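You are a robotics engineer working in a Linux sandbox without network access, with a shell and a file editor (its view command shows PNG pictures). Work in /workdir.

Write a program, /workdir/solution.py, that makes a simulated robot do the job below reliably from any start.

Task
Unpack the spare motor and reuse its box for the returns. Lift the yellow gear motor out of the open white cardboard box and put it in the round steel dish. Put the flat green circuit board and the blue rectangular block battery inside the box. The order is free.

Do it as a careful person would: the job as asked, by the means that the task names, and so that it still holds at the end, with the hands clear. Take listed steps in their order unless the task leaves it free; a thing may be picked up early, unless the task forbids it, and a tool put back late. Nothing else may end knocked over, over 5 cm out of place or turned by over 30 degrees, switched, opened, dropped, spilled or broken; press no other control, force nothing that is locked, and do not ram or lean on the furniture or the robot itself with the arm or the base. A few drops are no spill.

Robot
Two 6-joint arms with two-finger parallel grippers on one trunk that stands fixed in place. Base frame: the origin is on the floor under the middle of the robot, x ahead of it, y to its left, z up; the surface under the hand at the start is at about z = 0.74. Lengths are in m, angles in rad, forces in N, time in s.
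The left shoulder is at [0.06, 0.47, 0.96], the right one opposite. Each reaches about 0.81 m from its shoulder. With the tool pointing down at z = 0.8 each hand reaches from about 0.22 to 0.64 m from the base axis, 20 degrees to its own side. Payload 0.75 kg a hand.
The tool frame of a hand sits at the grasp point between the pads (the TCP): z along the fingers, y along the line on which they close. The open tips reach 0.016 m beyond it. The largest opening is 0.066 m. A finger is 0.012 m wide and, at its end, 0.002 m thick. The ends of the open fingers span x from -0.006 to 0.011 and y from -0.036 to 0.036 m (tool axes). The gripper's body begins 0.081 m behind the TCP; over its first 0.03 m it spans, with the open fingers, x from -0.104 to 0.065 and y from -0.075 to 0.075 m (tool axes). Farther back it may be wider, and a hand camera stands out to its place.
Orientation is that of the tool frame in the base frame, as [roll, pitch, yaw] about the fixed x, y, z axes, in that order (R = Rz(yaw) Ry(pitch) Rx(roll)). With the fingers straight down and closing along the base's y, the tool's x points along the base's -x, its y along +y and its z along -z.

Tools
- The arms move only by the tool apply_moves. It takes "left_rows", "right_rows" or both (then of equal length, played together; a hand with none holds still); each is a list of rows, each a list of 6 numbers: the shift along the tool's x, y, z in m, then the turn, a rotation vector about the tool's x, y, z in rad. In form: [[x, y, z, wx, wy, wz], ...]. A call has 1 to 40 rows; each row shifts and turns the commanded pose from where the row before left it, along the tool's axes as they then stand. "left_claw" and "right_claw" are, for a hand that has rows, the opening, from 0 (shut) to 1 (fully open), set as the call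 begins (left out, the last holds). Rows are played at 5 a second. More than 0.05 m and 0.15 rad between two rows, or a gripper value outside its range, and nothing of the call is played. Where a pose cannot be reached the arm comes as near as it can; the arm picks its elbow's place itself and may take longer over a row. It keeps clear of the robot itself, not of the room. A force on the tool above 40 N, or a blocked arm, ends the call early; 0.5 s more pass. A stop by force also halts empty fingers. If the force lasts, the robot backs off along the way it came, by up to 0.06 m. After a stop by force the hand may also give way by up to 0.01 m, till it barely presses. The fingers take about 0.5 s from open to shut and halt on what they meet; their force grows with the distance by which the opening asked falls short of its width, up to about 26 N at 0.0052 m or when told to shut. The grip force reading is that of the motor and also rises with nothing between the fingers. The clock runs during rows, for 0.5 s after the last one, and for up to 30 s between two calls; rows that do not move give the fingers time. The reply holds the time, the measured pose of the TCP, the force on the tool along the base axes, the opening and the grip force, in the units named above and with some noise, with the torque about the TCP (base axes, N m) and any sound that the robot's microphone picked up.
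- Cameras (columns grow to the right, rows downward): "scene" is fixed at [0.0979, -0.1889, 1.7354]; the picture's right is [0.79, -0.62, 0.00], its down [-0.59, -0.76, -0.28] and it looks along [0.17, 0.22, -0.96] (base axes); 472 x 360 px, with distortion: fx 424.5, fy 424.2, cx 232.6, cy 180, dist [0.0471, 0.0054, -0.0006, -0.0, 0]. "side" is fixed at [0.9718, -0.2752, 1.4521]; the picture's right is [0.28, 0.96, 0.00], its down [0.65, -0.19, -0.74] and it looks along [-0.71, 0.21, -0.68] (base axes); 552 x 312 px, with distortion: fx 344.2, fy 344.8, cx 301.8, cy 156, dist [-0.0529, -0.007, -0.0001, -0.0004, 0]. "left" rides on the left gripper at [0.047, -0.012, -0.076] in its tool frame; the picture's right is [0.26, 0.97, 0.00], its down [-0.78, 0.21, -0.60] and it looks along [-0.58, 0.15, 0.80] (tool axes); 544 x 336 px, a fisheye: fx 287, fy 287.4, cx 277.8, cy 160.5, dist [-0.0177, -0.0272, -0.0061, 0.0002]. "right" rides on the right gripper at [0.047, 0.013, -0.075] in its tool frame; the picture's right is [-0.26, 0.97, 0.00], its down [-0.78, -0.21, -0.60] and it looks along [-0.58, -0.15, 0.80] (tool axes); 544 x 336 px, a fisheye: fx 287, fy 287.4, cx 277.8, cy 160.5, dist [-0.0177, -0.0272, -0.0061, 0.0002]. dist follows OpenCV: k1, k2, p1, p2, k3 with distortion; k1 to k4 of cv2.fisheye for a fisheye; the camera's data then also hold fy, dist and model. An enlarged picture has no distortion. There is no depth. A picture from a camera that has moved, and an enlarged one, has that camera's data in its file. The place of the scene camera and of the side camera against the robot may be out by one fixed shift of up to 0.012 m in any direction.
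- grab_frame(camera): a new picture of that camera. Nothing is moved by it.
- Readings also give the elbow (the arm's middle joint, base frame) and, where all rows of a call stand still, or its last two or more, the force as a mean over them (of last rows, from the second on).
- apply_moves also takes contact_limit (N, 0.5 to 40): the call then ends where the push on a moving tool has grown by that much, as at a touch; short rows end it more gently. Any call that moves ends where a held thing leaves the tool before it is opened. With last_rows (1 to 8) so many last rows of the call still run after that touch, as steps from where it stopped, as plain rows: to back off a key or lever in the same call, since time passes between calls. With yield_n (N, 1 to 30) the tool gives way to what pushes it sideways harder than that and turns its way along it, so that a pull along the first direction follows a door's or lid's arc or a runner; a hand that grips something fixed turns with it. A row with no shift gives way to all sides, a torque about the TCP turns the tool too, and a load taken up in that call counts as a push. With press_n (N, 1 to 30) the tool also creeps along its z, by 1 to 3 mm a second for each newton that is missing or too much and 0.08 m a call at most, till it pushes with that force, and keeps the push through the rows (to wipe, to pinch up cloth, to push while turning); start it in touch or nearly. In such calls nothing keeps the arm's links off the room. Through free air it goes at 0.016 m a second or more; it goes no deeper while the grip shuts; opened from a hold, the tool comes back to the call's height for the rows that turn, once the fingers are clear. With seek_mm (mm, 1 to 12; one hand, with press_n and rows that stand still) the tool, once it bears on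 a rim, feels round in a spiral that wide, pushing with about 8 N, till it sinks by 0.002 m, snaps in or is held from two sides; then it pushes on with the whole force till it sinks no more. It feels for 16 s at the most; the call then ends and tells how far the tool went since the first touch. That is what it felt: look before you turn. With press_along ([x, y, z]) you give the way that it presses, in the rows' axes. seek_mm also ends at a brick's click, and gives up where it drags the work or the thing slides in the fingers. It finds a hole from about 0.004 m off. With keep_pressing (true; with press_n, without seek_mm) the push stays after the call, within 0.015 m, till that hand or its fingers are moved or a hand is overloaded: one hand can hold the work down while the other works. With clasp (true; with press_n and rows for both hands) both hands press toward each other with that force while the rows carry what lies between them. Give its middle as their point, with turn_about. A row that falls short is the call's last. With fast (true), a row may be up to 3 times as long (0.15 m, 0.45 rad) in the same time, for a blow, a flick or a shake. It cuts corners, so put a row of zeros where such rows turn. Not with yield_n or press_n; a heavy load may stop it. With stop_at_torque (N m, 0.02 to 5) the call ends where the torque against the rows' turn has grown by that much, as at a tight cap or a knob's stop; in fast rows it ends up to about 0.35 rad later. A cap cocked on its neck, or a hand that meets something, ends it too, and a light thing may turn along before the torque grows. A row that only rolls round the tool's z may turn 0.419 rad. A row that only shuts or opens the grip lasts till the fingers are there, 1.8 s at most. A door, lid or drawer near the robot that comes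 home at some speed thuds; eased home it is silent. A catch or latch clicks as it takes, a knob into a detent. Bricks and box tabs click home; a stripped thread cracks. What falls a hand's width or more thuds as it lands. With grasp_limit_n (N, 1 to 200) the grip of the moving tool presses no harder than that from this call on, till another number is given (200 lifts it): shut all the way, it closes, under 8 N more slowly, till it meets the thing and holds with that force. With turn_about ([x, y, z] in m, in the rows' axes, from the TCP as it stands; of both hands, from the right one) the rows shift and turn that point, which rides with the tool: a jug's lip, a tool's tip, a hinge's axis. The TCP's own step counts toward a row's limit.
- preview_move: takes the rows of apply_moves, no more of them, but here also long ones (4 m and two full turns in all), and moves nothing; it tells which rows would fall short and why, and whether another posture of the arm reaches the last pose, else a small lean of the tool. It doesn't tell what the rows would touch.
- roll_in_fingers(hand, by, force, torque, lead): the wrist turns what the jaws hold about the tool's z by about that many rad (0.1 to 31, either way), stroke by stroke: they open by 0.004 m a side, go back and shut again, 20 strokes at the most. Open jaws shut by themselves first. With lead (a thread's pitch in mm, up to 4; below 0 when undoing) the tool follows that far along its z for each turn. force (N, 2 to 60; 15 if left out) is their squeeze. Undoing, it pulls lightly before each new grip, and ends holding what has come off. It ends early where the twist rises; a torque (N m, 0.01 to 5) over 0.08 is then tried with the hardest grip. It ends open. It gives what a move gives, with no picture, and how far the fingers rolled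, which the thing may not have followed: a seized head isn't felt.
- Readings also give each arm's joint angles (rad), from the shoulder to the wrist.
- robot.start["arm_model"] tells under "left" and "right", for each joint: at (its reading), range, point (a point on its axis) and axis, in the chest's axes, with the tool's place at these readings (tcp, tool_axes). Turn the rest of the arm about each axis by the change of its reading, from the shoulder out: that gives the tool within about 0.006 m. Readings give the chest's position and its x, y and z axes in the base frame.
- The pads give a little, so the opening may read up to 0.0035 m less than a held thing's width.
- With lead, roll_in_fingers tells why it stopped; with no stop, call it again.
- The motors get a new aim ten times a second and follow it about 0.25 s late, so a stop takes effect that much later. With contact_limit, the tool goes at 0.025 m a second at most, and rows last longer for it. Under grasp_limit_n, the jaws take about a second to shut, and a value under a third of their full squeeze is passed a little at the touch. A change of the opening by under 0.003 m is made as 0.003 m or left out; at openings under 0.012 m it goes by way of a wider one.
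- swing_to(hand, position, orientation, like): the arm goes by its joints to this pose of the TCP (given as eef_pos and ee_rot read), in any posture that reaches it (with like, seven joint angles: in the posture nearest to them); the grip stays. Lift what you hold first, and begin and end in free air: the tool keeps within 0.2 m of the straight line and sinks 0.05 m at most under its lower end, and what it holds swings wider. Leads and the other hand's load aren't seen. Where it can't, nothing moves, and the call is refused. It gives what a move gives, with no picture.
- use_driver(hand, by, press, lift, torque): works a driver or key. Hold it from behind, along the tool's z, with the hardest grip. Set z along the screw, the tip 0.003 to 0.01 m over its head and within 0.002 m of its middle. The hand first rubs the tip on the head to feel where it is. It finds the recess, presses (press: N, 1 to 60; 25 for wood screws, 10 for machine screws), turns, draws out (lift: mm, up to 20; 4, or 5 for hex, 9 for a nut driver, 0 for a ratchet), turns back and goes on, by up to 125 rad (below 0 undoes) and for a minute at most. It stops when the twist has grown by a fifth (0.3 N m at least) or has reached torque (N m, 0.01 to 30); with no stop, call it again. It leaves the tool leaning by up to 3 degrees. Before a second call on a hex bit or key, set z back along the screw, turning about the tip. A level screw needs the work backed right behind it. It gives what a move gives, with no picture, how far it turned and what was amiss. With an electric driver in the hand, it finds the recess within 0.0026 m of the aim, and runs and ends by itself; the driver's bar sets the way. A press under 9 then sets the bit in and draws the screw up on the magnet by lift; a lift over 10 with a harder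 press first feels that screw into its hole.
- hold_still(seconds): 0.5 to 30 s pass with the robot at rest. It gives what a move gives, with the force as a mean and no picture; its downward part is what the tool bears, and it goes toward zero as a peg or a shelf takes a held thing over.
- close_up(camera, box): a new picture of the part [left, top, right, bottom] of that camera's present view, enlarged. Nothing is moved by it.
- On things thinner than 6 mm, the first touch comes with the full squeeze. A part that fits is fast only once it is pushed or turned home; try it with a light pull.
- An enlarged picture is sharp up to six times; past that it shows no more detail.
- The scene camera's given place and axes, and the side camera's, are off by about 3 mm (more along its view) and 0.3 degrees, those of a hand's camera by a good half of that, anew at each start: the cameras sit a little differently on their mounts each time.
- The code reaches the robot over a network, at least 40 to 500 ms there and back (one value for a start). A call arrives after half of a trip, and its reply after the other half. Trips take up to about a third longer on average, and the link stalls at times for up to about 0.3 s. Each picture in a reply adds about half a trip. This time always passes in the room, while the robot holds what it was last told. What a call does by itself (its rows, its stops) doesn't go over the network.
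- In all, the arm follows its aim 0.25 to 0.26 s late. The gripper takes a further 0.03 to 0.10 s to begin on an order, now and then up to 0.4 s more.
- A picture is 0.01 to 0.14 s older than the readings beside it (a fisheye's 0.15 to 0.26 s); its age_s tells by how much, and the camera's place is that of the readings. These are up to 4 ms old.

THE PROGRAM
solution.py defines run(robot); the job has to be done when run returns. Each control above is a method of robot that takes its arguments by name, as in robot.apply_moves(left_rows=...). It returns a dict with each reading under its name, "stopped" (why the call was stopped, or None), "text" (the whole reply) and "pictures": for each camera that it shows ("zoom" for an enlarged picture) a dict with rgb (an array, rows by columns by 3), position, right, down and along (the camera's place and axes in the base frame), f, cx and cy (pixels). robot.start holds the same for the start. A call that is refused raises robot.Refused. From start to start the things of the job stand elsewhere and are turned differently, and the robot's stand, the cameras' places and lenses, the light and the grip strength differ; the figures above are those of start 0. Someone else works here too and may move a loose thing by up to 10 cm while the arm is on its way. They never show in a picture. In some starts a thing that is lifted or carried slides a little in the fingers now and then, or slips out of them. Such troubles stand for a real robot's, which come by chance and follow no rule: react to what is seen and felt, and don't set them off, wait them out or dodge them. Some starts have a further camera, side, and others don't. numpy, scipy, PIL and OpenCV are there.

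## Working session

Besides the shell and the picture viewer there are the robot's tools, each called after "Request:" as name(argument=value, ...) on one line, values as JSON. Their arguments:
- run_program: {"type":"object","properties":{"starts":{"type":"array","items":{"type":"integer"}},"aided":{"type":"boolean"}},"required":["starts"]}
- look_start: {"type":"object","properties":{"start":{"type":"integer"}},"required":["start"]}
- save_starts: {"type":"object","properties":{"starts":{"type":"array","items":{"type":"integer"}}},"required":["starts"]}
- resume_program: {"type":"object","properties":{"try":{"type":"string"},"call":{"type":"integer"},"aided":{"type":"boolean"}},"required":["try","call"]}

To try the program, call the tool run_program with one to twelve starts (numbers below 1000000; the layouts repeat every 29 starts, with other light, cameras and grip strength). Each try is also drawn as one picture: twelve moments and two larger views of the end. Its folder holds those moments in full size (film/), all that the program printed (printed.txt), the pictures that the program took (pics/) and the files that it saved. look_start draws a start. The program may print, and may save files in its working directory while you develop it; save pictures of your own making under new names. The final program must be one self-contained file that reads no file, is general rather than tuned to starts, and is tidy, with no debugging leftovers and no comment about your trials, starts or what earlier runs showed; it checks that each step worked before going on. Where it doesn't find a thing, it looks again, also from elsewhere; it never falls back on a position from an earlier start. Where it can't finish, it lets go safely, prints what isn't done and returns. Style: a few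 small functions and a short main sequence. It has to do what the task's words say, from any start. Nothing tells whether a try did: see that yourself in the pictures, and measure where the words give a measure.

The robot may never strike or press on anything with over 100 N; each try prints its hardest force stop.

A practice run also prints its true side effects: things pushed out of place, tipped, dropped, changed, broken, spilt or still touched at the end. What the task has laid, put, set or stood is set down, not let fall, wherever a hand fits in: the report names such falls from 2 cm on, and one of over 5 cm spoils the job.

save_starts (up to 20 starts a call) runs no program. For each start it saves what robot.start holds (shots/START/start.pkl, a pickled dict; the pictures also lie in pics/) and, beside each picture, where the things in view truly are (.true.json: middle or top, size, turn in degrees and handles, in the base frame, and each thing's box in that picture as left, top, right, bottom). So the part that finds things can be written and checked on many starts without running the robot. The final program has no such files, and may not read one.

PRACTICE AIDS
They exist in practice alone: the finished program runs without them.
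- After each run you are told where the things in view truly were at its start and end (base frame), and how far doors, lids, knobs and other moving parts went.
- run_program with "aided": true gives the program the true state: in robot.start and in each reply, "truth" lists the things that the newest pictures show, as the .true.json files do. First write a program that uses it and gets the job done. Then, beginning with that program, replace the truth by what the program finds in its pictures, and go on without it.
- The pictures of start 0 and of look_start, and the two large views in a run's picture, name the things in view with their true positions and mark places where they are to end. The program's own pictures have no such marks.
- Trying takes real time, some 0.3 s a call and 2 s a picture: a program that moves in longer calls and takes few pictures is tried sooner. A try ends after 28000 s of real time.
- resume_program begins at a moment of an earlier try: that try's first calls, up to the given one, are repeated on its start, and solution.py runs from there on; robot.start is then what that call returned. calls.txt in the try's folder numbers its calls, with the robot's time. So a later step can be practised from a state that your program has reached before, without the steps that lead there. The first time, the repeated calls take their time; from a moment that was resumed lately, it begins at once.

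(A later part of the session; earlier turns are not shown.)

```bash
cd /workdir/dev; cat p1_see.py p2_find.py
```

```text
import copy

import cv2
import numpy as np
from scipy.ndimage import map_coordinates
from scipy.spatial.transform import Rotation

TABLE = 0.74
AREA = np.array([[0.10, -0.62], [0.80, 0.62]])  # the part of the bench that is mapped
CELL = 0.001                                    # side of a map cell
UP = np.array([0.0, 0.0, 1.0])
RANDOM = np.random.default_rng(0)


# ---------------------------------------------------------------- geometry

def frame(position=(0, 0, 0), turn=(0, 0, 0)):
    """A pose as a 4x4 matrix, from a position and a rotation vector (or stacks of them)."""
    position, turn = np.broadcast_arrays(np.asarray(position, float), np.asarray(turn, float))
    pose = np.zeros(position.shape[:-1] + (4, 4))
    pose[..., :3, :3] = Rotation.from_rotvec(turn.copy()).as_matrix()
    pose[..., :3, 3] = position
    pose[..., 3, 3] = 1
    return pose


def apply(pose, points):
    return points @ np.swapaxes(pose[..., :3, :3], -1, -2) + pose[..., None, :3, 3]


def turn_of(matrix):
    return Rotation.from_matrix(matrix[:3, :3]).as_rotvec()


def nudged(pose, twist):
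    """The pose shifted and turned about its own origin, both along the base's axes."""
    moved = frame(turn=twist[3:]) @ pose
    moved[:3, 3] = pose[:3, 3] + twist[:3]
    return moved


def twist_between(a, b):
    return np.r_[b[:3, 3] - a[:3, 3], turn_of(b[:3, :3] @ a[:3, :3].T)]


def heading(vector):
    return np.arctan2(vector[..., 1], vector[..., 0])


def wrap(angle, period=2 * np.pi):
    return (angle + period / 2) % period - period / 2


def hand_pose(position, yaw, tilt=0.0, roll=0.0):
    """Fingers down, the camera looking toward yaw, the tips tilted that way and rolled sideways."""
    roll, tilt, yaw = (np.multiply.outer(angle, axis) for angle, axis in zip((roll, np.pi - tilt, yaw), np.eye(3)))
    return frame(position, yaw) @ frame(turn=tilt) @ frame(turn=roll)


def block(size, middle=(0, 0, 0)):
    signs = np.array([[x, y, z] for x in (-1, 1) for y in (-1, 1) for z in (-1, 1)])
    return signs * np.asarray(size) / 2 + middle


def finger(width, side):
    """Points on the edges of one finger, in the tool frame."""
    sections = ((0.016, -0.005, 0.009, 0.002), (-0.006, -0.013, 0.017, 0.012), (-0.028, -0.020, 0.024, 0.022),
                (-0.045, -0.026, 0.029, 0.026), (-0.058, -0.026, 0.029, 0.026), (-0.072, -0.026, 0.029, 0.026))
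    return np.array([[x, side * (width / 2 + y), z]
                     for z, low, high, thick in sections for x in (low, high) for y in (0, thick)])


# ---------------------------------------------------------------- pictures

def blur(image, sigma):
    return cv2.GaussianBlur(image, (0, 0), sigma)


def ramp(values, low, high):
    return np.clip((values - low) / (high - low), 0, 1)


class View:
    """A picture without distortion, with the camera's pose and colours measured against the wood."""

    def __init__(self, rgb, seen, lens, pose):
        self.rgb, self.seen, self.lens, self.pose = rgb, seen.astype(np.float32), lens, pose
        log = np.log(blur(rgb.astype(np.float32), 0.7) + 6)
        red, blue, light = log[..., 0] - log[..., 1], log[..., 2] - log[..., 1], log[..., 1]
        wood = seen & (abs(red - 0.25) < 0.2) & (abs(blue + 0.45) < 0.25) & (light > 4.2)
        if wood.sum() < 500:
            usual = (0.21, -0.35, 5.0)
        else:
            usual = [np.median(channel[wood]) for channel in (red, blue, light)]
        self.red, self.blue, self.light = red - usual[0], blue - usual[1], light - usual[2]
        self.wood = ramp(np.hypot(self.red / 1.5, self.blue), 0.17, 0.11) * ramp(self.light, -1.3, -1.0)

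    def project(self, points):
        local = (points - self.pose[:3, 3]) @ self.pose[:3, :3]
        return self.lens[0] * local[..., :2] / np.maximum(local[..., 2:], 0.003) + self.lens[1:]

    def sample(self, image, points):
        pixels = self.project(points)
        return map_coordinates(image, [pixels[..., 1], pixels[..., 0]], order=1)

    def plan(self, image, z=TABLE, low=AREA[0], high=AREA[1], cell=CELL):
        """The image as it falls on the level z; rows run along x, columns along y."""
        x, y = (np.arange(round((b - a) / cell)) * cell + a for a, b in zip(low, high))
        points = np.stack(np.broadcast_arrays(x[:, None], y, z), -1)
        pixels = np.clip(self.project(points), -9, 9999).astype(np.float32)
        return cv2.remap(image.astype(np.float32), pixels[..., 0], pixels[..., 1], cv2.INTER_LINEAR)

    def masked(self, points, inside=False, margin=7):
        """The view without what lies behind the solid with these corners, or with that alone."""
        hull = cv2.convexHull(np.clip(self.project(points), -9999, 9999).astype(np.int32))
        mask = cv2.fillConvexPoly(np.full_like(self.seen, not inside), hull, int(inside))
        view = copy.copy(self)
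        view.seen = self.seen * cv2.polylines(mask, [hull], True, 0, 2 * margin)
        return view


def camera_pose(picture):
    axes = np.c_[picture["right"], picture["down"], picture["along"]]
    return frame(picture["position"], Rotation.from_matrix(axes).as_rotvec())


def fisheye_view(picture):
    lens = np.array([picture["f"], 340.0, 240.0])
    source = np.array([[picture["f"], 0, picture["cx"]], [0, picture["fy"], picture["cy"]], [0, 0, 1]])
    target = np.array([[lens[0], 0, lens[1]], [0, lens[0], lens[2]], [0, 0, 1]])
    u, v = cv2.fisheye.initUndistortRectifyMap(source, np.array(picture["dist"], float), np.eye(3),
                                               target, (680, 480), cv2.CV_32FC1)
    rows, columns = picture["rgb"].shape[:2]
    seen = (u > 2) & (u < columns - 3) & (v > 2) & (v < rows - 3) & (np.hypot(u - picture["cx"], v - picture["cy"]) < 272)
    rgb = cv2.remap(picture["rgb"], u, v, cv2.INTER_CUBIC, borderMode=cv2.BORDER_REPLICATE)
    return View(rgb, seen, lens, camera_pose(picture))


def scene_view(robot):
    """A sharp picture of the bench, joined from close-ups of the scene camera."""
    whole = robot.start["pictures"]["scene"]
    rows, columns = whole["rgb"].shape[:2]
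    pose = camera_pose(whole)
    parts = int(np.ceil(1050 * (pose[2, 3] - TABLE) / whole["f"]))
    lens = np.array([whole["f"], whole["cx"], whole["cy"]]) * parts
    size = (columns * parts, rows * parts)
    local = (np.mgrid[0.22:0.69:0.02, -0.48:0.53:0.02, TABLE:1:1].reshape(3, -1).T - pose[:3, 3]) @ pose[:3, :3]
    wanted = (lens[0] * local[:, :2] / local[:, 2:] + lens[1:]) // (columns, rows)
    rgb, seen = np.zeros(size[::-1] + (3,), np.uint8), np.zeros(size[::-1], bool)
    for i, j in np.unique(wanted[((wanted >= 0) & (wanted < parts)).all(1)], axis=0):
        box = np.array([i * columns, j * rows, (i + 1) * columns, (j + 1) * rows]) / parts + (-4, -3, 4, 3)
        box = np.clip(box, 0, (columns, rows) * 2).astype(int)
        tile = robot.close_up(camera="scene", box=box.tolist())["pictures"]["zoom"]
        scale = lens[0] / tile["f"]
        warp = np.array([[scale, 0, lens[1] - scale * tile["cx"]], [0, scale, lens[2] - scale * tile["cy"]]])
        inside = cv2.warpAffine(np.ones(tile["rgb"].shape[:2], np.float32), warp, size) > 0.999
        rgb[inside] = cv2.warpAffine(tile["rgb"], warp, size)[inside]
        seen |= inside
    return View(rgb, seen, lens, pose)


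# ---------------------------------------------------------------- where a hand camera truly is

def grain(view, low=AREA[0], high=AREA[1]):
    """The wood's grain in plan, at an even contrast, and where there is any."""
    light = view.plan(view.light + view.blue / 2, TABLE, low, high)
    bare = (view.plan(view.wood * view.seen, TABLE, low, high) > 0.3) & (blur(abs(light - blur(light, 2.5)), 1) < 0.07)
    bare = cv2.erode(bare.astype(np.float32), np.ones((5, 5)))
    fine = (light - blur(light * bare, 2.5) / (blur(bare, 2.5) + 1e-4)) * bare
    fine /= np.sqrt(blur(fine * fine, 8) / (blur(bare, 8) + 1e-3)) + 0.003
    return np.clip(fine, -2.5, 2.5), bare


def match_grain(view, table, search, half, stride):
    """Places where patches of the view's grain seem to lie, and how far off the table's map has them."""
    height = view.pose[2, 3] - TABLE
    middle = (view.pose[:2, 3] + 0.6 * height * view.pose[:2, 2] - AREA[0]) / CELL
    span = min(1.5 * height + 0.05, 0.3) / CELL
    low, high = (np.clip(middle + s, search, np.array(table.shape) - search).astype(int) for s in (-span, span))
    found = []
    if min(high - low) > 2 * half:
        fine, bare = grain(view, AREA[0] + low * CELL, AREA[0] + high * CELL)
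        for i in range(half, fine.shape[0] - half, stride):
            for j in range(half, fine.shape[1] - half, stride):
                patch = np.s_[i - half:i + half + 1, j - half:j + half + 1]
                if bare[patch].mean() < 0.6:
                    continue
                (x, y), wide = low + (i, j), half + search
                fit = cv2.matchTemplate(table[x - wide:x + wide + 1, y - wide:y + wide + 1], fine[patch], cv2.TM_CCORR)
                a, b = np.unravel_index(fit.argmax(), fit.shape)
                strong = fit[a, b] > 0.25 * np.sqrt((fine[patch] ** 2).sum() * fine[patch].size)
                if strong and min(a, b) > 0 and max(a, b) < 2 * search:
                    found.append([x, y, a - search + vertex(fit[a - 1:a + 2, b]), b - search + vertex(fit[a, b - 1:b + 2])])
    found = np.reshape(found, (-1, 4)) * CELL
    return np.c_[found[:, :2] + AREA[0], np.full(len(found), TABLE)], found[:, 2:]


def vertex(three):
    return (three[0] - three[2]) / (2 * (three[0] + three[2] - 2 * three[1]) - 1e-9)


def solve_camera(pose, places, shifts, tolerance):
    """The camera pose that explains most of the shifts, their number, and the pose's information matrix."""
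    if len(places) < 8:
        return pose, 0, None
    rays = places - pose[:3, 3]
    moves = [np.broadcast_to(axis, rays.shape) for axis in np.eye(3)] + [np.cross(axis, rays) for axis in np.eye(3)]
    slopes = np.stack([move[:, :2] - rays[:, :2] * move[:, 2:] / rays[:, 2:] for move in moves], -1)
    prior = np.diag([0.08] * 3 + [0.012] * 3) ** 2
    picks = RANDOM.integers(len(places), size=(600, 3))
    a, b = slopes[picks].reshape(-1, 6, 6).transpose(0, 2, 1), shifts[picks].reshape(-1, 6, 1)
    guesses = np.linalg.solve(a @ a.transpose(0, 2, 1) + prior, a @ b)[..., 0]
    misses = np.linalg.norm(np.einsum("nij,kj->kni", slopes, guesses) - shifts, axis=2)
    twist = guesses[np.maximum(0, tolerance - misses).sum(1).argmax()]
    for _ in range(6):
        weights = np.maximum(0, 1 - ((slopes @ twist - shifts) ** 2).sum(1) / tolerance ** 2)
        a = (slopes * weights[:, None, None]).reshape(-1, 6)
        twist = np.linalg.solve(a.T @ a + prior / 10, a.T @ (shifts * weights[:, None]).ravel())
    return nudged(pose, twist), int((weights > 0).sum()), (a.T @ a + prior / 10) / 0.0015 ** 2


def register(view, table, roughly_known):
    """Corrects the view's pose by the wood's grain. Returns how sure that is, or None if it failed."""
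    expected, tries = view.pose, []
    for yaw in (0,) if roughly_known else (0, 0.08, -0.08):
        view.pose = nudged(expected, np.r_[0, 0, 0, UP * yaw])
        matches = match_grain(view, table, 14 if roughly_known else 50, 18, 16)
        tries.append(solve_camera(view.pose, *matches, 0.004))
    view.pose = max(tries, key=lambda result: result[1])[0]
    for search, tolerance in ((9, 0.002), (4, 0.0012)):
        places, shifts = match_grain(view, table, search, 14, 9)
        view.pose, count, information = solve_camera(view.pose, places, shifts, tolerance)
    if count < max(30, 0.5 * len(places)):
        view.pose = expected
        return None
    return information


# ---------------------------------------------------------------- finding the things

def green(view):
    return ramp(view.red, -0.35, -0.6) * ramp(view.blue, 0.25, 0.1)


def blue(view):
    return ramp(view.blue - view.red, 0.68, 0.88) * ramp(view.blue, 0.35, 0.5)


def yellow(view):
    return ramp(view.blue, -0.2, -0.45) * ramp(view.red, -0.35, -0.25) * ramp(view.light, -1.3, -1.0)


def pale(view):
    return (1 - view.wood) * ramp(view.light, -1.1, -0.8)


def not_wood(view):
    return 1 - view.wood


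class Thing:
    """A thing of the job. Its pose is that of the middle of its foot, with x along its length."""

    def __init__(self, name, colour, least, sizes, legs=0.0, bite=0.0, floor=0.0, wall=0.0):
        self.name, self.colour = name, colour
        self.least = least            # the score from which a fit counts
        self.sizes = np.array(sizes)  # of its coloured part, one for each way in which it can lie
        self.legs = legs              # how high that part is above its foot
        self.bite = bite              # how high above its foot the fingertips take it, at the least
        self.floor, self.wall = floor, wall
        self.size, self.pose, self.holder = self.sizes[0], None, None
        self.doubted = None           # where a hand camera has failed to see it

    def corners(self, margin=0.0, size=None):
        size = self.size if size is None else size
        if self is not DISH:
            return block(size + 2 * margin, UP * (self.legs + size[2] / 2))
        angles = np.linspace(0, 2 * np.pi, 14, endpoint=False)
        return np.c_[np.cos(angles), np.sin(angles), 0 * angles] * (size[0] / 2 + margin) + UP * self.legs

    def bulk(self):
        """The corners of all of it."""
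        corners = self.corners() * ((1.55, 1.1, 1.2) if self is MOTOR else 1)
        return np.r_[corners, corners * (0.85, 0.85, 0)]

    def rim(self):
        corners = self.corners()
        return apply(self.pose, corners[corners[:, 2] > corners[:, 2].max() - 0.001])

    def inside(self, points):
        """How far within its outline the points lie, seen from above, and how far under its top."""
        local, most = apply(np.linalg.inv(self.pose), points), self.bulk().max(0)
        if self is DISH:
            return most[0] - np.hypot(local[..., 0], local[..., 1]), most[2] - local[..., 2]
        return (most - abs(local))[..., :2].min(-1), most[2] - local[..., 2]


BOX = Thing("box", pale, 0.5, [(0.110, 0.090, 0.097)], floor=0.014, wall=0.002)
DISH = Thing("dish", not_wood, 0.4, [(0.153, 0.153, 0.0)], legs=0.041, floor=0.014, wall=0.02)
BOARD = Thing("circuit board", green, 0.56, [(0.070, 0.050, 0.0016)], legs=0.008, bite=-0.002)
MOTOR = Thing("motor", yellow, 0.45, [(0.049, 0.0225, 0.019)], bite=0.005)
BATTERY = Thing("battery", blue, 0.62, [(0.0265, 0.0175, 0.046), (0.046, 0.0265, 0.0175), (0.046, 0.0175, 0.0265)], bite=0.004)
THINGS = (BOX, DISH, BOARD, MOTOR, BATTERY)
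JOBS = {MOTOR: DISH, BOARD: BOX, BATTERY: BOX}


def climb(score, start, spread, rounds=9, count=160):
    """The best parameters near start, by a narrowing random search, and their score."""
    best, spread = np.array(start, float), np.array(spread, float)
    for _ in range(rounds):
        trials = best + RANDOM.normal(size=(count, len(best))) * spread * (np.arange(count) > 0)[:, None]
        values = score(trials)
        order = np.argsort(values)[::-1]
        best, spread = trials[order[0]], np.minimum(0.3 * spread + 0.6 * trials[order[:12]].std(0), 0.75 * spread)
    return best, values[order[0]]


def within_outline(view, row_sums, corners):
    """The sums of some images within the outlines of a stack of solids, and the outlines' areas."""
    pixels = view.project(corners)
    top, tall = pixels[..., 1].min(1), np.ptp(pixels[..., 1], axis=1)
    rows = top[:, None] + tall[:, None] * (np.arange(24) + 0.5) / 24
    a, b = (pixels[:, None, index] for index in np.triu_indices(pixels.shape[1], 1))
    part = (rows[..., None] - a[..., 1]) / (b[..., 1] - a[..., 1] + 1e-9)
    columns, crossing = a[..., 0] + part * (b[..., 0] - a[..., 0]), (part >= 0) & (part <= 1)
    left, right = np.where(crossing, columns, 1e9).min(2), np.where(crossing, columns, -1e9).max(2)
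    ends = [[rows, np.clip(side - 0.5, 0, view.seen.shape[1] - 1)] for side in (left, right)]
    sums = [map_coordinates(s, ends[1], order=1) - map_coordinates(s, ends[0], order=1) for s in row_sums]
    return np.array([values.mean(1) * tall for values in sums + [right - left]])


def patches(view, thing):
    """Where the thing's colour is seen, with the gaps of print and wires closed."""
    radius = int(view.lens[0] * 0.005 / (view.pose[2, 3] - TABLE)) + 1
    kernel = cv2.getStructuringElement(cv2.MORPH_ELLIPSE, (2 * radius + 1, 2 * radius + 1))
    return cv2.morphologyEx((thing.colour(view) * view.seen).astype(np.float32), cv2.MORPH_CLOSE, kernel) * view.seen


def outline_score(view, thing, colour, on_wood):
    """A function that tells for a stack of poses how well the colour fills the thing's outline and no more."""
    solid = on_wood * not_wood(view) * view.seen
    filling = np.maximum(colour, solid) if thing is BATTERY else colour  # much of the battery is label
    images = (colour, filling, np.maximum(filling, 0.3 * solid), view.seen)
    row_sums = [np.cumsum(image, axis=1, dtype=float) for image in images]

    def score(poses, size):
        inner, outer = (within_outline(view, row_sums, apply(poses, thing.corners(m, size))) for m in (0, 0.005))
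        coloured, filled, _, seen, area = inner
        _, _, spilt, ring_seen, ring = np.maximum(outer - inner, 0)
        inside = np.minimum(coloured / (0.15 * seen + 1), 1) * filled / (0.8 * seen + 0.2 * area + 1)
        return inside - (1.5 * spilt + 0.15 * (ring - ring_seen)) / (0.8 * ring_seen + 0.2 * ring + 1)
    return score


def standing(params, level):
    x, y, yaw = np.moveaxis(params, -1, 0)
    return frame(np.stack([x, y, 0 * x + level], -1), np.multiply.outer(yaw, UP))


def blobs(view, thing, colour, level):
    """Places in plan where a patch of the thing's size stands out, the clearest first."""
    cell = 0.003
    image = view.plan(blur(colour, 1.0), level + thing.legs + thing.size[2] / 2, cell=cell)
    sigma = thing.sizes[0, :2].mean() / 3.3 / cell
    peaks = blur(image, sigma) - blur(image, 2 * sigma)
    cells = np.argwhere((peaks > 0.04) & (peaks == cv2.dilate(peaks, np.ones((9, 9)))))
    return cells[np.argsort(-peaks[tuple(cells.T)])] * cell + AREA[0]


def outline_fits(view, thing, holder, near):
    """Scores, poses and sizes with which the thing's outline fits, on the table or in the holder."""
    level = TABLE + (holder.floor if holder else 0)
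    colour = patches(view, thing)
    score, fits = outline_score(view, thing, colour, holder is None), []
    places = [p for p in blobs(view, thing, colour, level) if near is None or np.linalg.norm(p - near[:2]) < 0.13]
    for place in places[:6]:
        for size in thing.sizes:
            def at(params):
                return score(standing(params, level), size)
            yaws = (0,) if thing is DISH else np.arange(3) * np.pi / 3
            params, value = max((climb(at, [*place, yaw], [size[0] / 7, size[0] / 7, 0.35], 4, 60) for yaw in yaws),
                                key=lambda fit: fit[1])
            if value > 0.15:
                params, value = climb(at, params, [0.002, 0.002, 0.08], 7, 80)
                fits.append((value + 0.15 * bool(holder), standing(params, level), size, holder))
    return fits


def rim_score(view, thing):
    """A function that tells for a stack of poses how clearly the rim of the box or the dish shows there."""
    if thing is BOX:
        along = np.linspace(-0.92, 0.92, 16)
        unit = np.concatenate([np.c_[along, 0 * along + side, 0 * along][:, axes]
                               for side in (-1, 1) for axes in ([0, 1, 2], [1, 0, 2])])
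        points, outward = unit * (BOX.size / 2 - 0.001) + UP * BOX.size[2], 0.0022 * np.fix(unit)
    else:
        unit = Rotation.from_rotvec(np.outer(np.arange(64) * np.pi / 32, UP)).apply([1, 0, 0])
        points, outward = unit * 0.074 + UP * DISH.legs, 0.003 * unit
    tone = view.light - 2 * view.blue * (thing is DISH)

    def score(poses):
        inside, on, outside, beside = (apply(poses, points + off) for off in (-outward, 0, outward, np.cross(UP, 2 * outward) - outward))
        inner, rim, outer, other = (view.sample(tone, p) / 0.35 for p in (inside, on, outside, beside))
        if thing is BOX:
            clear = (np.tanh(rim - inner) + np.tanh(rim - outer)) / 2
        else:
            clear = np.tanh(abs(outer - inner)) - np.tanh(abs(other - inner))
        seen = view.sample(view.seen, inside) * view.sample(view.seen, outside)
        return (clear * seen * (1 - view.sample(view.wood, inside))).sum(1) / (0.75 * seen.sum(1) + 0.25 * len(unit))
    return score


def fit_rim(view, thing, pose, turns=(0, 0, np.pi / 2, np.pi / 2), spread=0.005):
    score, start = rim_score(view, thing), np.r_[pose[:2, 3], heading(pose[:3, 0])]

    def at(params):
        return score(standing(params, TABLE)) - 0.002 * (((params - start)[:, :2] / spread) ** 2).sum(1)
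    params, value = max((climb(at, start + (0, 0, turn), [spread, spread, 20 * spread], 9, 250) for turn in turns),
                        key=lambda fit: fit[1])
    return value, standing(params, TABLE)


def motor_middle(view, gearbox):
    """Where to grasp the motor: beside its plug, toward the end that the red wire runs to."""
    spots = np.mgrid[-0.045:0.046:0.0015, -0.016:0.017:0.0015, 0.019:1:1].reshape(3, -1).T
    wire = view.sample(ramp(view.red, 0.3, 0.6) * view.seen, apply(gearbox, spots))
    return gearbox @ frame((0.017 * np.tanh(6 * wire @ np.clip(spots[:, 0] / 0.015, -1, 1) / (wire.sum() + 2)), 0, 0))


def all_fits(view, thing, near=None):
    fits = []
    for holder in (BOX, DISH):
        if holder.pose is not None and thing not in (BOX, holder):
            if thing is not DISH:
                fits += outline_fits(view.masked(holder.rim(), inside=True, margin=2), thing, holder, near)
            view = view.masked(apply(holder.pose, holder.corners()), margin=2)
    fits += outline_fits(view, thing, None, near)
    if thing in (BOX, DISH):
        fits = [fit_rim(view, thing, fit[1]) + fit[2:] for fit in fits]
    return sorted(fits, key=lambda fit: -fit[0])


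def locate(view, thing, near=None):
    """Sets the thing's pose by this view, or to None if it doesn't show there."""
    fits = all_fits(view, thing, near)
    dbg('   locate', thing.name, [(round(f[0], 2), f[1][:2, 3].round(3).tolist(), f[3] and f[3].name) for f in fits[:3]])  #D
    thing.pose = thing.holder = None
    if fits and fits[0][0] > thing.least:
        _, thing.pose, thing.size, thing.holder = fits[0]
        if thing is MOTOR:
            thing.pose = motor_middle(view, thing.pose)
    compare(thing)  #D


def follow_rim(view, holder):
    """Refines the pose of the box or the dish. Returns whether its rim is still there."""
    value, pose = fit_rim(view, holder, holder.pose, (0, 0), 0.0025)
    dbg('   rim', holder.name, round(value, 2), (twist_between(holder.pose, pose) * [1e3, 1e3, 0, 0, 0, 57.3])[[0, 1, 5]].round(1))  #D
    if value > 0.68 * holder.least:
        holder.pose = pose
    compare(holder)  #D
    return holder.pose is pose


def shows_inside(view, thing, holder):
    """Whether a good part of the thing's colour shows within the holder's rim."""
    view = view.masked(holder.rim(), inside=True, margin=2)
    area = view.plan(thing.colour(view) * view.seen, TABLE + 0.02).sum() * CELL ** 2
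    dbg('   inside', thing.name, round(area / np.prod(thing.sizes[0, :2]), 2))  #D
    return area > 0.15 * np.prod(thing.sizes[0, :2])
```

```bash
cd /workdir/dev; cat p3_arm.py p4_plan.py
```

```text
# ---------------------------------------------------------------- an arm

class Trouble(Exception):
    """A step didn't go as planned."""


class Arm:
    """One arm. All poses are true ones; the error of its readings is learnt from what its camera sees."""

    REACH = 0.577  # from shoulder to wrist; any straighter and the joints' friction reads as a push
    # How large the errors may be: joint zeros, sag of shoulder and elbow, the map's place,
    # and the camera's place on the hand.
    SPREAD = np.r_[0.02, 0.01, 0.015, 0.06, 0.02, 0.03, 0.04, 0.04, 0.008, 0.008, 0.002, [0.005] * 3,
                   [0.0018] * 3, [0.003] * 3]

    def __init__(self, robot, side):
        model = robot.start["arm_model"][side]
        shoulder, elbow, wrist = np.array(model["point"])[[1, 3, 5]]
        self.robot, self.side, self.reading = robot, side, robot.start
        self.shoulder = shoulder + robot.start["chest position"]
        self.upper, self.fore, self.hand = np.linalg.norm(np.diff([shoulder, elbow, wrist, model["tcp"]], axis=0), axis=1)
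        self.errors, self.rest = np.zeros(len(self.SPREAD)), np.zeros(6)
        self.normal, self.evidence = np.diag(self.SPREAD ** -2.0), np.zeros(len(self.SPREAD))
        self.looks = 0
        self.load, self.hold = None, None  # the thing in the fingers, and its pose in the tool frame

    @property
    def width(self):
        return self.reading[self.side + "_grip_width"]

    @property
    def read_pose(self):
        turn = Rotation.from_euler("xyz", self.reading[self.side + "_ee_rot"]).as_rotvec()
        return frame(self.reading[self.side + "_eef_pos"], turn)

    @property
    def pose(self):
        return nudged(self.read_pose, self.offset(self.read_pose))

    def solids(self):
        """The fingers and their load, in the tool frame."""
        load = [apply(self.hold, self.load.bulk() * 1.1)] if self.load else []
        return [finger(self.width, -1), finger(self.width, 1)] + load

    def wrist(self, pose):
        return pose[..., :3, 3] - self.hand * pose[..., :3, 2]

    def slopes(self, pose):
        """How each of the errors shifts and turns the hand at this pose."""
        tcp, wrist = pose[:3, 3], self.wrist(pose)
        out = wrist - self.shoulder
        span = min(np.linalg.norm(out), self.upper + self.fore)
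        across = np.cross(UP, out) / np.hypot(*out[:2])
        lift = np.arccos(min(1, (self.upper ** 2 + span ** 2 - self.fore ** 2) / (2 * self.upper * span)))
        elbow = self.shoulder + Rotation.from_rotvec(-lift * across).apply(out) * self.upper / np.linalg.norm(out)
        fore = (wrist - elbow) / np.linalg.norm(wrist - elbow)
        bend = np.cross(fore, pose[:3, 2])
        axes = np.array([UP, across, across, fore, bend / (np.linalg.norm(bend) + 1e-6), pose[:3, 2]])
        joints = np.r_[np.cross(axes, tcp - [self.shoulder, self.shoulder, elbow, wrist, wrist, wrist]).T, axes.T]
        sag = joints[:, 1:3] * [np.hypot(*out[:2]), np.hypot(*(wrist - elbow)[:2])]
        return np.c_[joints, sag, np.eye(6), np.kron(np.eye(2), pose[:3, :3])]

    def offset(self, read):
        return self.slopes(read)[:, :-6] @ self.errors[:-6] + self.rest

    def as_read(self, pose):
        read = pose
        for _ in range(3):
            read = nudged(pose, -self.offset(read))
        return read

    def stretch(self, pose):
        return np.linalg.norm(self.wrist(pose) - self.shoulder - self.errors[8:11], axis=-1)

    def leaning(self, pose):
        """The pose, with the fingers leaning outward if that is needed to reach it."""
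        across = np.cross(pose[:3, 3] - self.shoulder, UP)
        for _ in range(50):
            if self.stretch(pose) <= self.REACH:
                break
            pose = nudged(pose, np.r_[0, 0, 0, 0.015 * across / np.linalg.norm(across)])
        return pose

    def look(self, table):
        """A view from the hand camera; it also refines what is known of the arm's errors."""
        picture = self.robot.grab_frame(camera=self.side)["pictures"][self.side]
        view, read = fisheye_view(picture), self.read_pose
        expected = self.pose  #D
        mount, slopes = np.linalg.inv(read) @ view.pose, self.slopes(read)
        view.pose = nudged(read, slopes @ self.errors + self.rest) @ mount
        for solid in self.solids():
            view = view.masked(apply(self.pose, solid))
        information = register(view, table, self.looks > 1)
        if information is not None:
            measured = twist_between(read, view.pose @ np.linalg.inv(mount))
            lever = np.eye(6)
            lever[:3, 3:] = np.cross(np.eye(3), read[:3, 3] - view.pose[:3, 3]).T
            noise = lever @ np.linalg.inv(information) @ lever.T + np.diag([0.0002] * 3 + [0.0007] * 3) ** 2
            unmodelled = np.diag([0.0005] * 3 + [0.0015] * 3) ** 2
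            weight = np.linalg.inv(noise + unmodelled)
            self.normal += slopes.T @ weight @ slopes
            self.evidence += slopes.T @ weight @ measured
            self.errors = np.linalg.solve(self.normal, self.evidence)
            self.rest = unmodelled @ weight @ (measured - slopes @ self.errors)
            self.looks += 1
        dbg('   look', len(_LOG) - 1, self.side, information is not None, (twist_between(expected, self.pose) * ([1e3] * 3 + [57.3] * 3)).round(1))  #D
        return view

    def play(self, poses, still=2, width=None, **options):
        """Plays the steps from the present reading through these poses (as read), with the fingers so wide."""
        if width is not None:
            options[self.side + "_claw"] = min(width / 0.066, 1.0)
        path = [self.read_pose] + poses
        steps = [np.linalg.inv(a) @ b for a, b in zip(path, path[1:])]
        rows = [np.r_[step[:3, 3], turn_of(step)].tolist() for step in steps] + [[0.0] * 6] * still
        for first in range(0, len(rows), 40):
            self.reading = self.robot.apply_moves(**{self.side + "_rows": rows[first:first + 40]}, **options)
            stopped = self.reading["stopped"]
            if self.load and (self.width < 0.008 or "left the tool" in str(stopped)):
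                stopped, self.load = f"the {self.load.name} slipped out of the fingers", None
            if stopped:
                raise Trouble(stopped)

    def grip(self, width):
        self.play([], 3, width)

    def step(self, goal, pace=0.03, **options):
        """One move on a straight line for the wrist; the hand turns the way that its last joint allows."""
        ends = [self.read_pose, self.as_read(goal)]
        wrists = [self.wrist(pose) for pose in ends]
        outward = [heading(wrist - self.shoulder) for wrist in wrists]
        yaws = [out + wrap(heading(pose[:3, 1]) - np.pi / 2 - out) for pose, out in zip(ends, outward)]
        leans = [turn_of(frame(turn=-UP * yaw) @ pose @ hand_pose((0, 0, 0), 0).T) for pose, yaw in zip(ends, yaws)]
        turning = abs(yaws[1] - yaws[0]) + np.linalg.norm(leans[1] - leans[0])
        length = np.linalg.norm(wrists[1] - wrists[0]) + self.hand * np.linalg.norm(leans[1] - leans[0])
        poses = []
        for part in np.linspace(0, 1, int(max(length / pace, turning / 0.13)) + 2)[1:]:
            wrist, yaw, lean = (a + part * (b - a) for a, b in (wrists, yaws, leans))
            pose = frame(wrist, UP * yaw) @ frame(turn=lean) @ hand_pose((0, 0, 0), 0)
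            poses.append(pose @ frame((0, 0, self.hand)))
        self.play(poses, **options)
        dbg('     ', len(_LOG) - 1, self.side, 'to', goal[:3, 3].round(3), 'miss', (twist_between(goal, self.pose) * ([1e3] * 3 + [57.3] * 3)).round(1), self.reading[self.side + '_ft_force'], self.width, round(self.stretch(goal), 3))  #D

    def take_up_slack(self):
        """Before a lift: loads the shoulder up to its friction, so that the fingers don't swing inward."""
        across = np.cross(self.pose[:3, 3] - self.shoulder, UP)
        self.play([frame(self.shoulder, 0.04 * across / np.linalg.norm(across)) @ frame(-self.shoulder) @ self.read_pose], 0)

    def distance(self, goal):
        return np.linalg.norm(goal[:3, 3] - self.pose[:3, 3])

    def miss(self, goal):
        return max(self.distance(goal), 0.07 * np.linalg.norm(twist_between(self.pose, goal)[3:]))

    def move(self, goal, within=0.012, tries=3, **options):
        """Steps to the goal till the friction's lag is made up."""
        for _ in range(tries):
            self.step(goal, **options)
            if self.miss(goal) < within:
                break


# ---------------------------------------------------------------- choosing the hand's poses

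GRID = 0.004                         # side of a cell of the clutter map
PAD = np.array([0.002, 0.0, 0.012])  # between the ends of the pads, in the tool frame
BODY = np.concatenate([grid.reshape(3, -1).T for grid in (  # the underside of the gripper and its cameras
    np.mgrid[-0.022:0.022:3j, -0.075:0.075:11j, -0.078:0:1j],
    np.mgrid[0.04:0.064:2j, -0.03:0.03:5j, -0.069:0:1j],
    np.mgrid[-0.12:-0.05:4j, -0.025:0.025:3j, -0.085:0:1j])])
BODY = np.r_[BODY, BODY - (0, 0, 0.045)]                    # and the way on which it comes


def clutter_map(view):
    """Guessed heights of what stands around, from its width; the floor beside the bench counts as clutter."""
    free = (view.wood * view.seen > 0.5).astype(np.uint8)
    for thing in THINGS:
        if thing.pose is not None:
            cv2.fillConvexPoly(free, cv2.convexHull(view.project(apply(thing.pose, thing.bulk() * 1.1)).astype(np.int32)), 1)
    taken = cv2.morphologyEx((view.plan(free, cell=GRID) < 0.5).astype(np.uint8), cv2.MORPH_CLOSE, np.ones((2, 2)))
    heights = np.minimum(cv2.distanceTransform(taken, cv2.DIST_L2, 3) * 2 * GRID, 0.05)
    return blur(cv2.dilate(heights, np.ones((9, 9))) * taken, 0.8)


def on_map(image, points):
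    return map_coordinates(image, np.moveaxis((points[..., :2] - AREA[0]) / GRID, -1, 0), order=1, mode="nearest")


def opening(thing, holder):
    """How wide the fingers open around the thing; the box's walls leave them little room."""
    return min(thing.size[1] + 0.02, 0.052 if holder is BOX else 0.066)


def hand_cost(bench, arm, hands, thing, holder):
    """How bad each of a stack of hand poses is for work on the thing, on the table or in the holder."""
    width = opening(thing, holder)
    points = apply(hands, np.r_[finger(width, -1), finger(width, 1), BODY])
    depth = np.maximum(TABLE - 0.002 - points[..., 2], 0)
    if holder is None:
        depth += 0.25 * np.maximum(TABLE + on_map(bench.clutter, points) - points[..., 2], 0)
    for other in THINGS:
        if other.pose is not None and other is not thing and other.holder is None:
            within, under = other.inside(points)
            deep = np.minimum(other.wall - within, under) if other is holder else np.minimum(within, under) + 0.008
            depth = np.maximum(depth, deep)
    stretch = arm.stretch(hands)
    twisted = abs(wrap(heading(hands[..., :3, 1]) - np.pi / 2 - heading(arm.wrist(hands) - arm.shoulder)))
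    return (depth.max(-1) / 0.003 + depth.sum(-1) / 0.04
            + (np.maximum(stretch - 0.555, 0) / 0.025) ** 2 + np.maximum(stretch - arm.REACH, 0) / 0.001
            + (twisted / 3) ** 2 + 30 * np.maximum(twisted - 2.8, 0))


def tips_at(width, height, along, across, yaw, tilt, roll):
    """Hand poses in a thing's frame, with the lowest fingertip at this height above its foot."""
    hands = hand_pose((0, 0, 0), yaw, tilt, roll)
    lowest = apply(hands, np.r_[finger(width, -1), finger(width, 1)])[..., 2].min(-1)
    pad = hands[..., :3, :3] @ PAD
    hands[..., :3, 3] = np.stack([along - pad[..., 0], across - pad[..., 1], height - lowest], -1)
    return hands


def grasps(thing, params):
    return tips_at(thing.size[1], max(thing.bite, thing.size[2] - 0.032), *np.moveaxis(params, -1, 0))


def best_grasp(bench, arm, thing, yaw, skew=0.06):
    """The cost and the hand's pose, in the thing's frame, of the best grasp from about this yaw."""
    ideal, slack = np.array([0, 0, yaw, 0, 0]), np.array([thing.size[0] / 6 if thing is BOARD else 0.003, 0.002, skew, 0.45, 0.04])

    def score(params):
        steep = 40 * np.maximum(abs(params[:, 3] - 0.3) - 0.42, 0)
        hands = thing.pose @ grasps(thing, params)
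        return -(((params - ideal) / slack) ** 2).sum(1) - steep - hand_cost(bench, arm, hands, thing, thing.holder)
    params, value = climb(score, ideal, np.minimum(slack, 0.6), 12, 250)
    return -value, grasps(thing, params)


def set_down_poses(thing, params, level):
    """Poses of the thing from x, y, yaw, height and lean; and the cost of its drop or of pressing it level."""
    poses = frame(turn=np.c_[params[:, 4:], 0 * params[:, 0]]) @ standing(params[:, :3] * (0, 0, 1), 0)
    pressed = np.maximum(-apply(poses, thing.bulk())[..., 2].min(-1) - params[:, 3], 0)
    poses[:, :3, 3] = np.c_[params[:, :2], level + params[:, 3]]
    return poses, (params[:, 3] ** 2 + pressed ** 2) / 0.01 ** 2 + (params[:, 4:] ** 2).sum(1) * (thing.size[2] / 0.007 + 1)


def best_delivery(bench, arm, thing, hold, holder):
    """The cost and the hand's pose, in the holder's frame, of the best way to set the thing down in it."""
    middle = np.r_[holder.pose[:2, 3], heading(holder.pose[:3, 0]) + np.pi / 2]
    level = TABLE + holder.floor - thing.legs + 0.006 * any(other.holder is holder for other in THINGS if other is not thing)
    slack = np.array([0.004, 0.004, 0.05] if holder is BOX else [0.012, 0.012, 9.0])

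    def score(params):
        poses, cost = set_down_poses(thing, params, level)
        off = params[:, :3] - middle
        off[:, 2] = wrap(off[:, 2], np.pi)
        jut = np.maximum(holder.wall + 0.003 - holder.inside(apply(poses, thing.bulk()))[0].min(-1), 0) / 0.002
        return -cost - jut - ((off / slack) ** 2).sum(1) - hand_cost(bench, arm, poses @ np.linalg.inv(hold), thing, holder)
    spread = [*np.minimum(slack, 0.8), 0.004, 0.15, 0.15]
    params, value = max((climb(score, [*middle + (0, 0, turn), 0.003, 0, 0], spread, 14, 250) for turn in (0, np.pi)),
                        key=lambda fit: fit[1])
    return -value, np.linalg.inv(holder.pose) @ set_down_poses(thing, params[None], level)[0][0] @ np.linalg.inv(hold)


def best_relay(bench, arm, taker, thing):
    """The hand's pose for setting its load down on a free spot where the taker can grasp it from straight above."""
    room = cv2.distanceTransform((bench.clutter < 0.003).astype(np.uint8), cv2.DIST_L2, 3) * GRID
    upright = grasps(thing, np.array([[0, 0, 0, 0, 0], [0, 0, np.pi, 0, 0]]))

    def score(params):
        poses, cost = set_down_poses(thing, params, TABLE)
        spots, corners = standing(params[:, :3], TABLE), apply(poses, thing.bulk())
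        gap = on_map(room, corners).min(-1)
        for other in THINGS:
            if other.pose is not None and other is not thing:
                gap = np.minimum(gap, -other.inside(corners)[0].max(-1))
        cost = 3 * cost + (np.maximum(0.05 - gap, 0) / 0.018) ** 2
        cost += 4 * sum(np.linalg.norm(params[:, :2] - end[:2, 3], axis=1) for end in (arm.pose, JOBS[thing].pose) if end is not None)
        cost += np.minimum(*(hand_cost(bench, taker, spots @ grasp, thing, None) for grasp in upright))
        return -cost - hand_cost(bench, arm, poses @ np.linalg.inv(arm.hold), thing, None)
    starts = RANDOM.uniform([0.17, -0.35, -np.pi, 0, 0, 0], [0.55, 0.35, np.pi, 0, 0, 0], (3000, 6))
    params, value = max((climb(score, start, [0.02, 0.02, 0.3, 0.001, 0.08, 0.08], 9, 120)
                         for start in starts[np.argsort(-score(starts))[:5]]), key=lambda fit: fit[1])
    dbg('  relay', round(-value, 1), params.round(3))  #D
    return set_down_poses(thing, params[None], TABLE)[0][0] @ np.linalg.inv(arm.hold)
```

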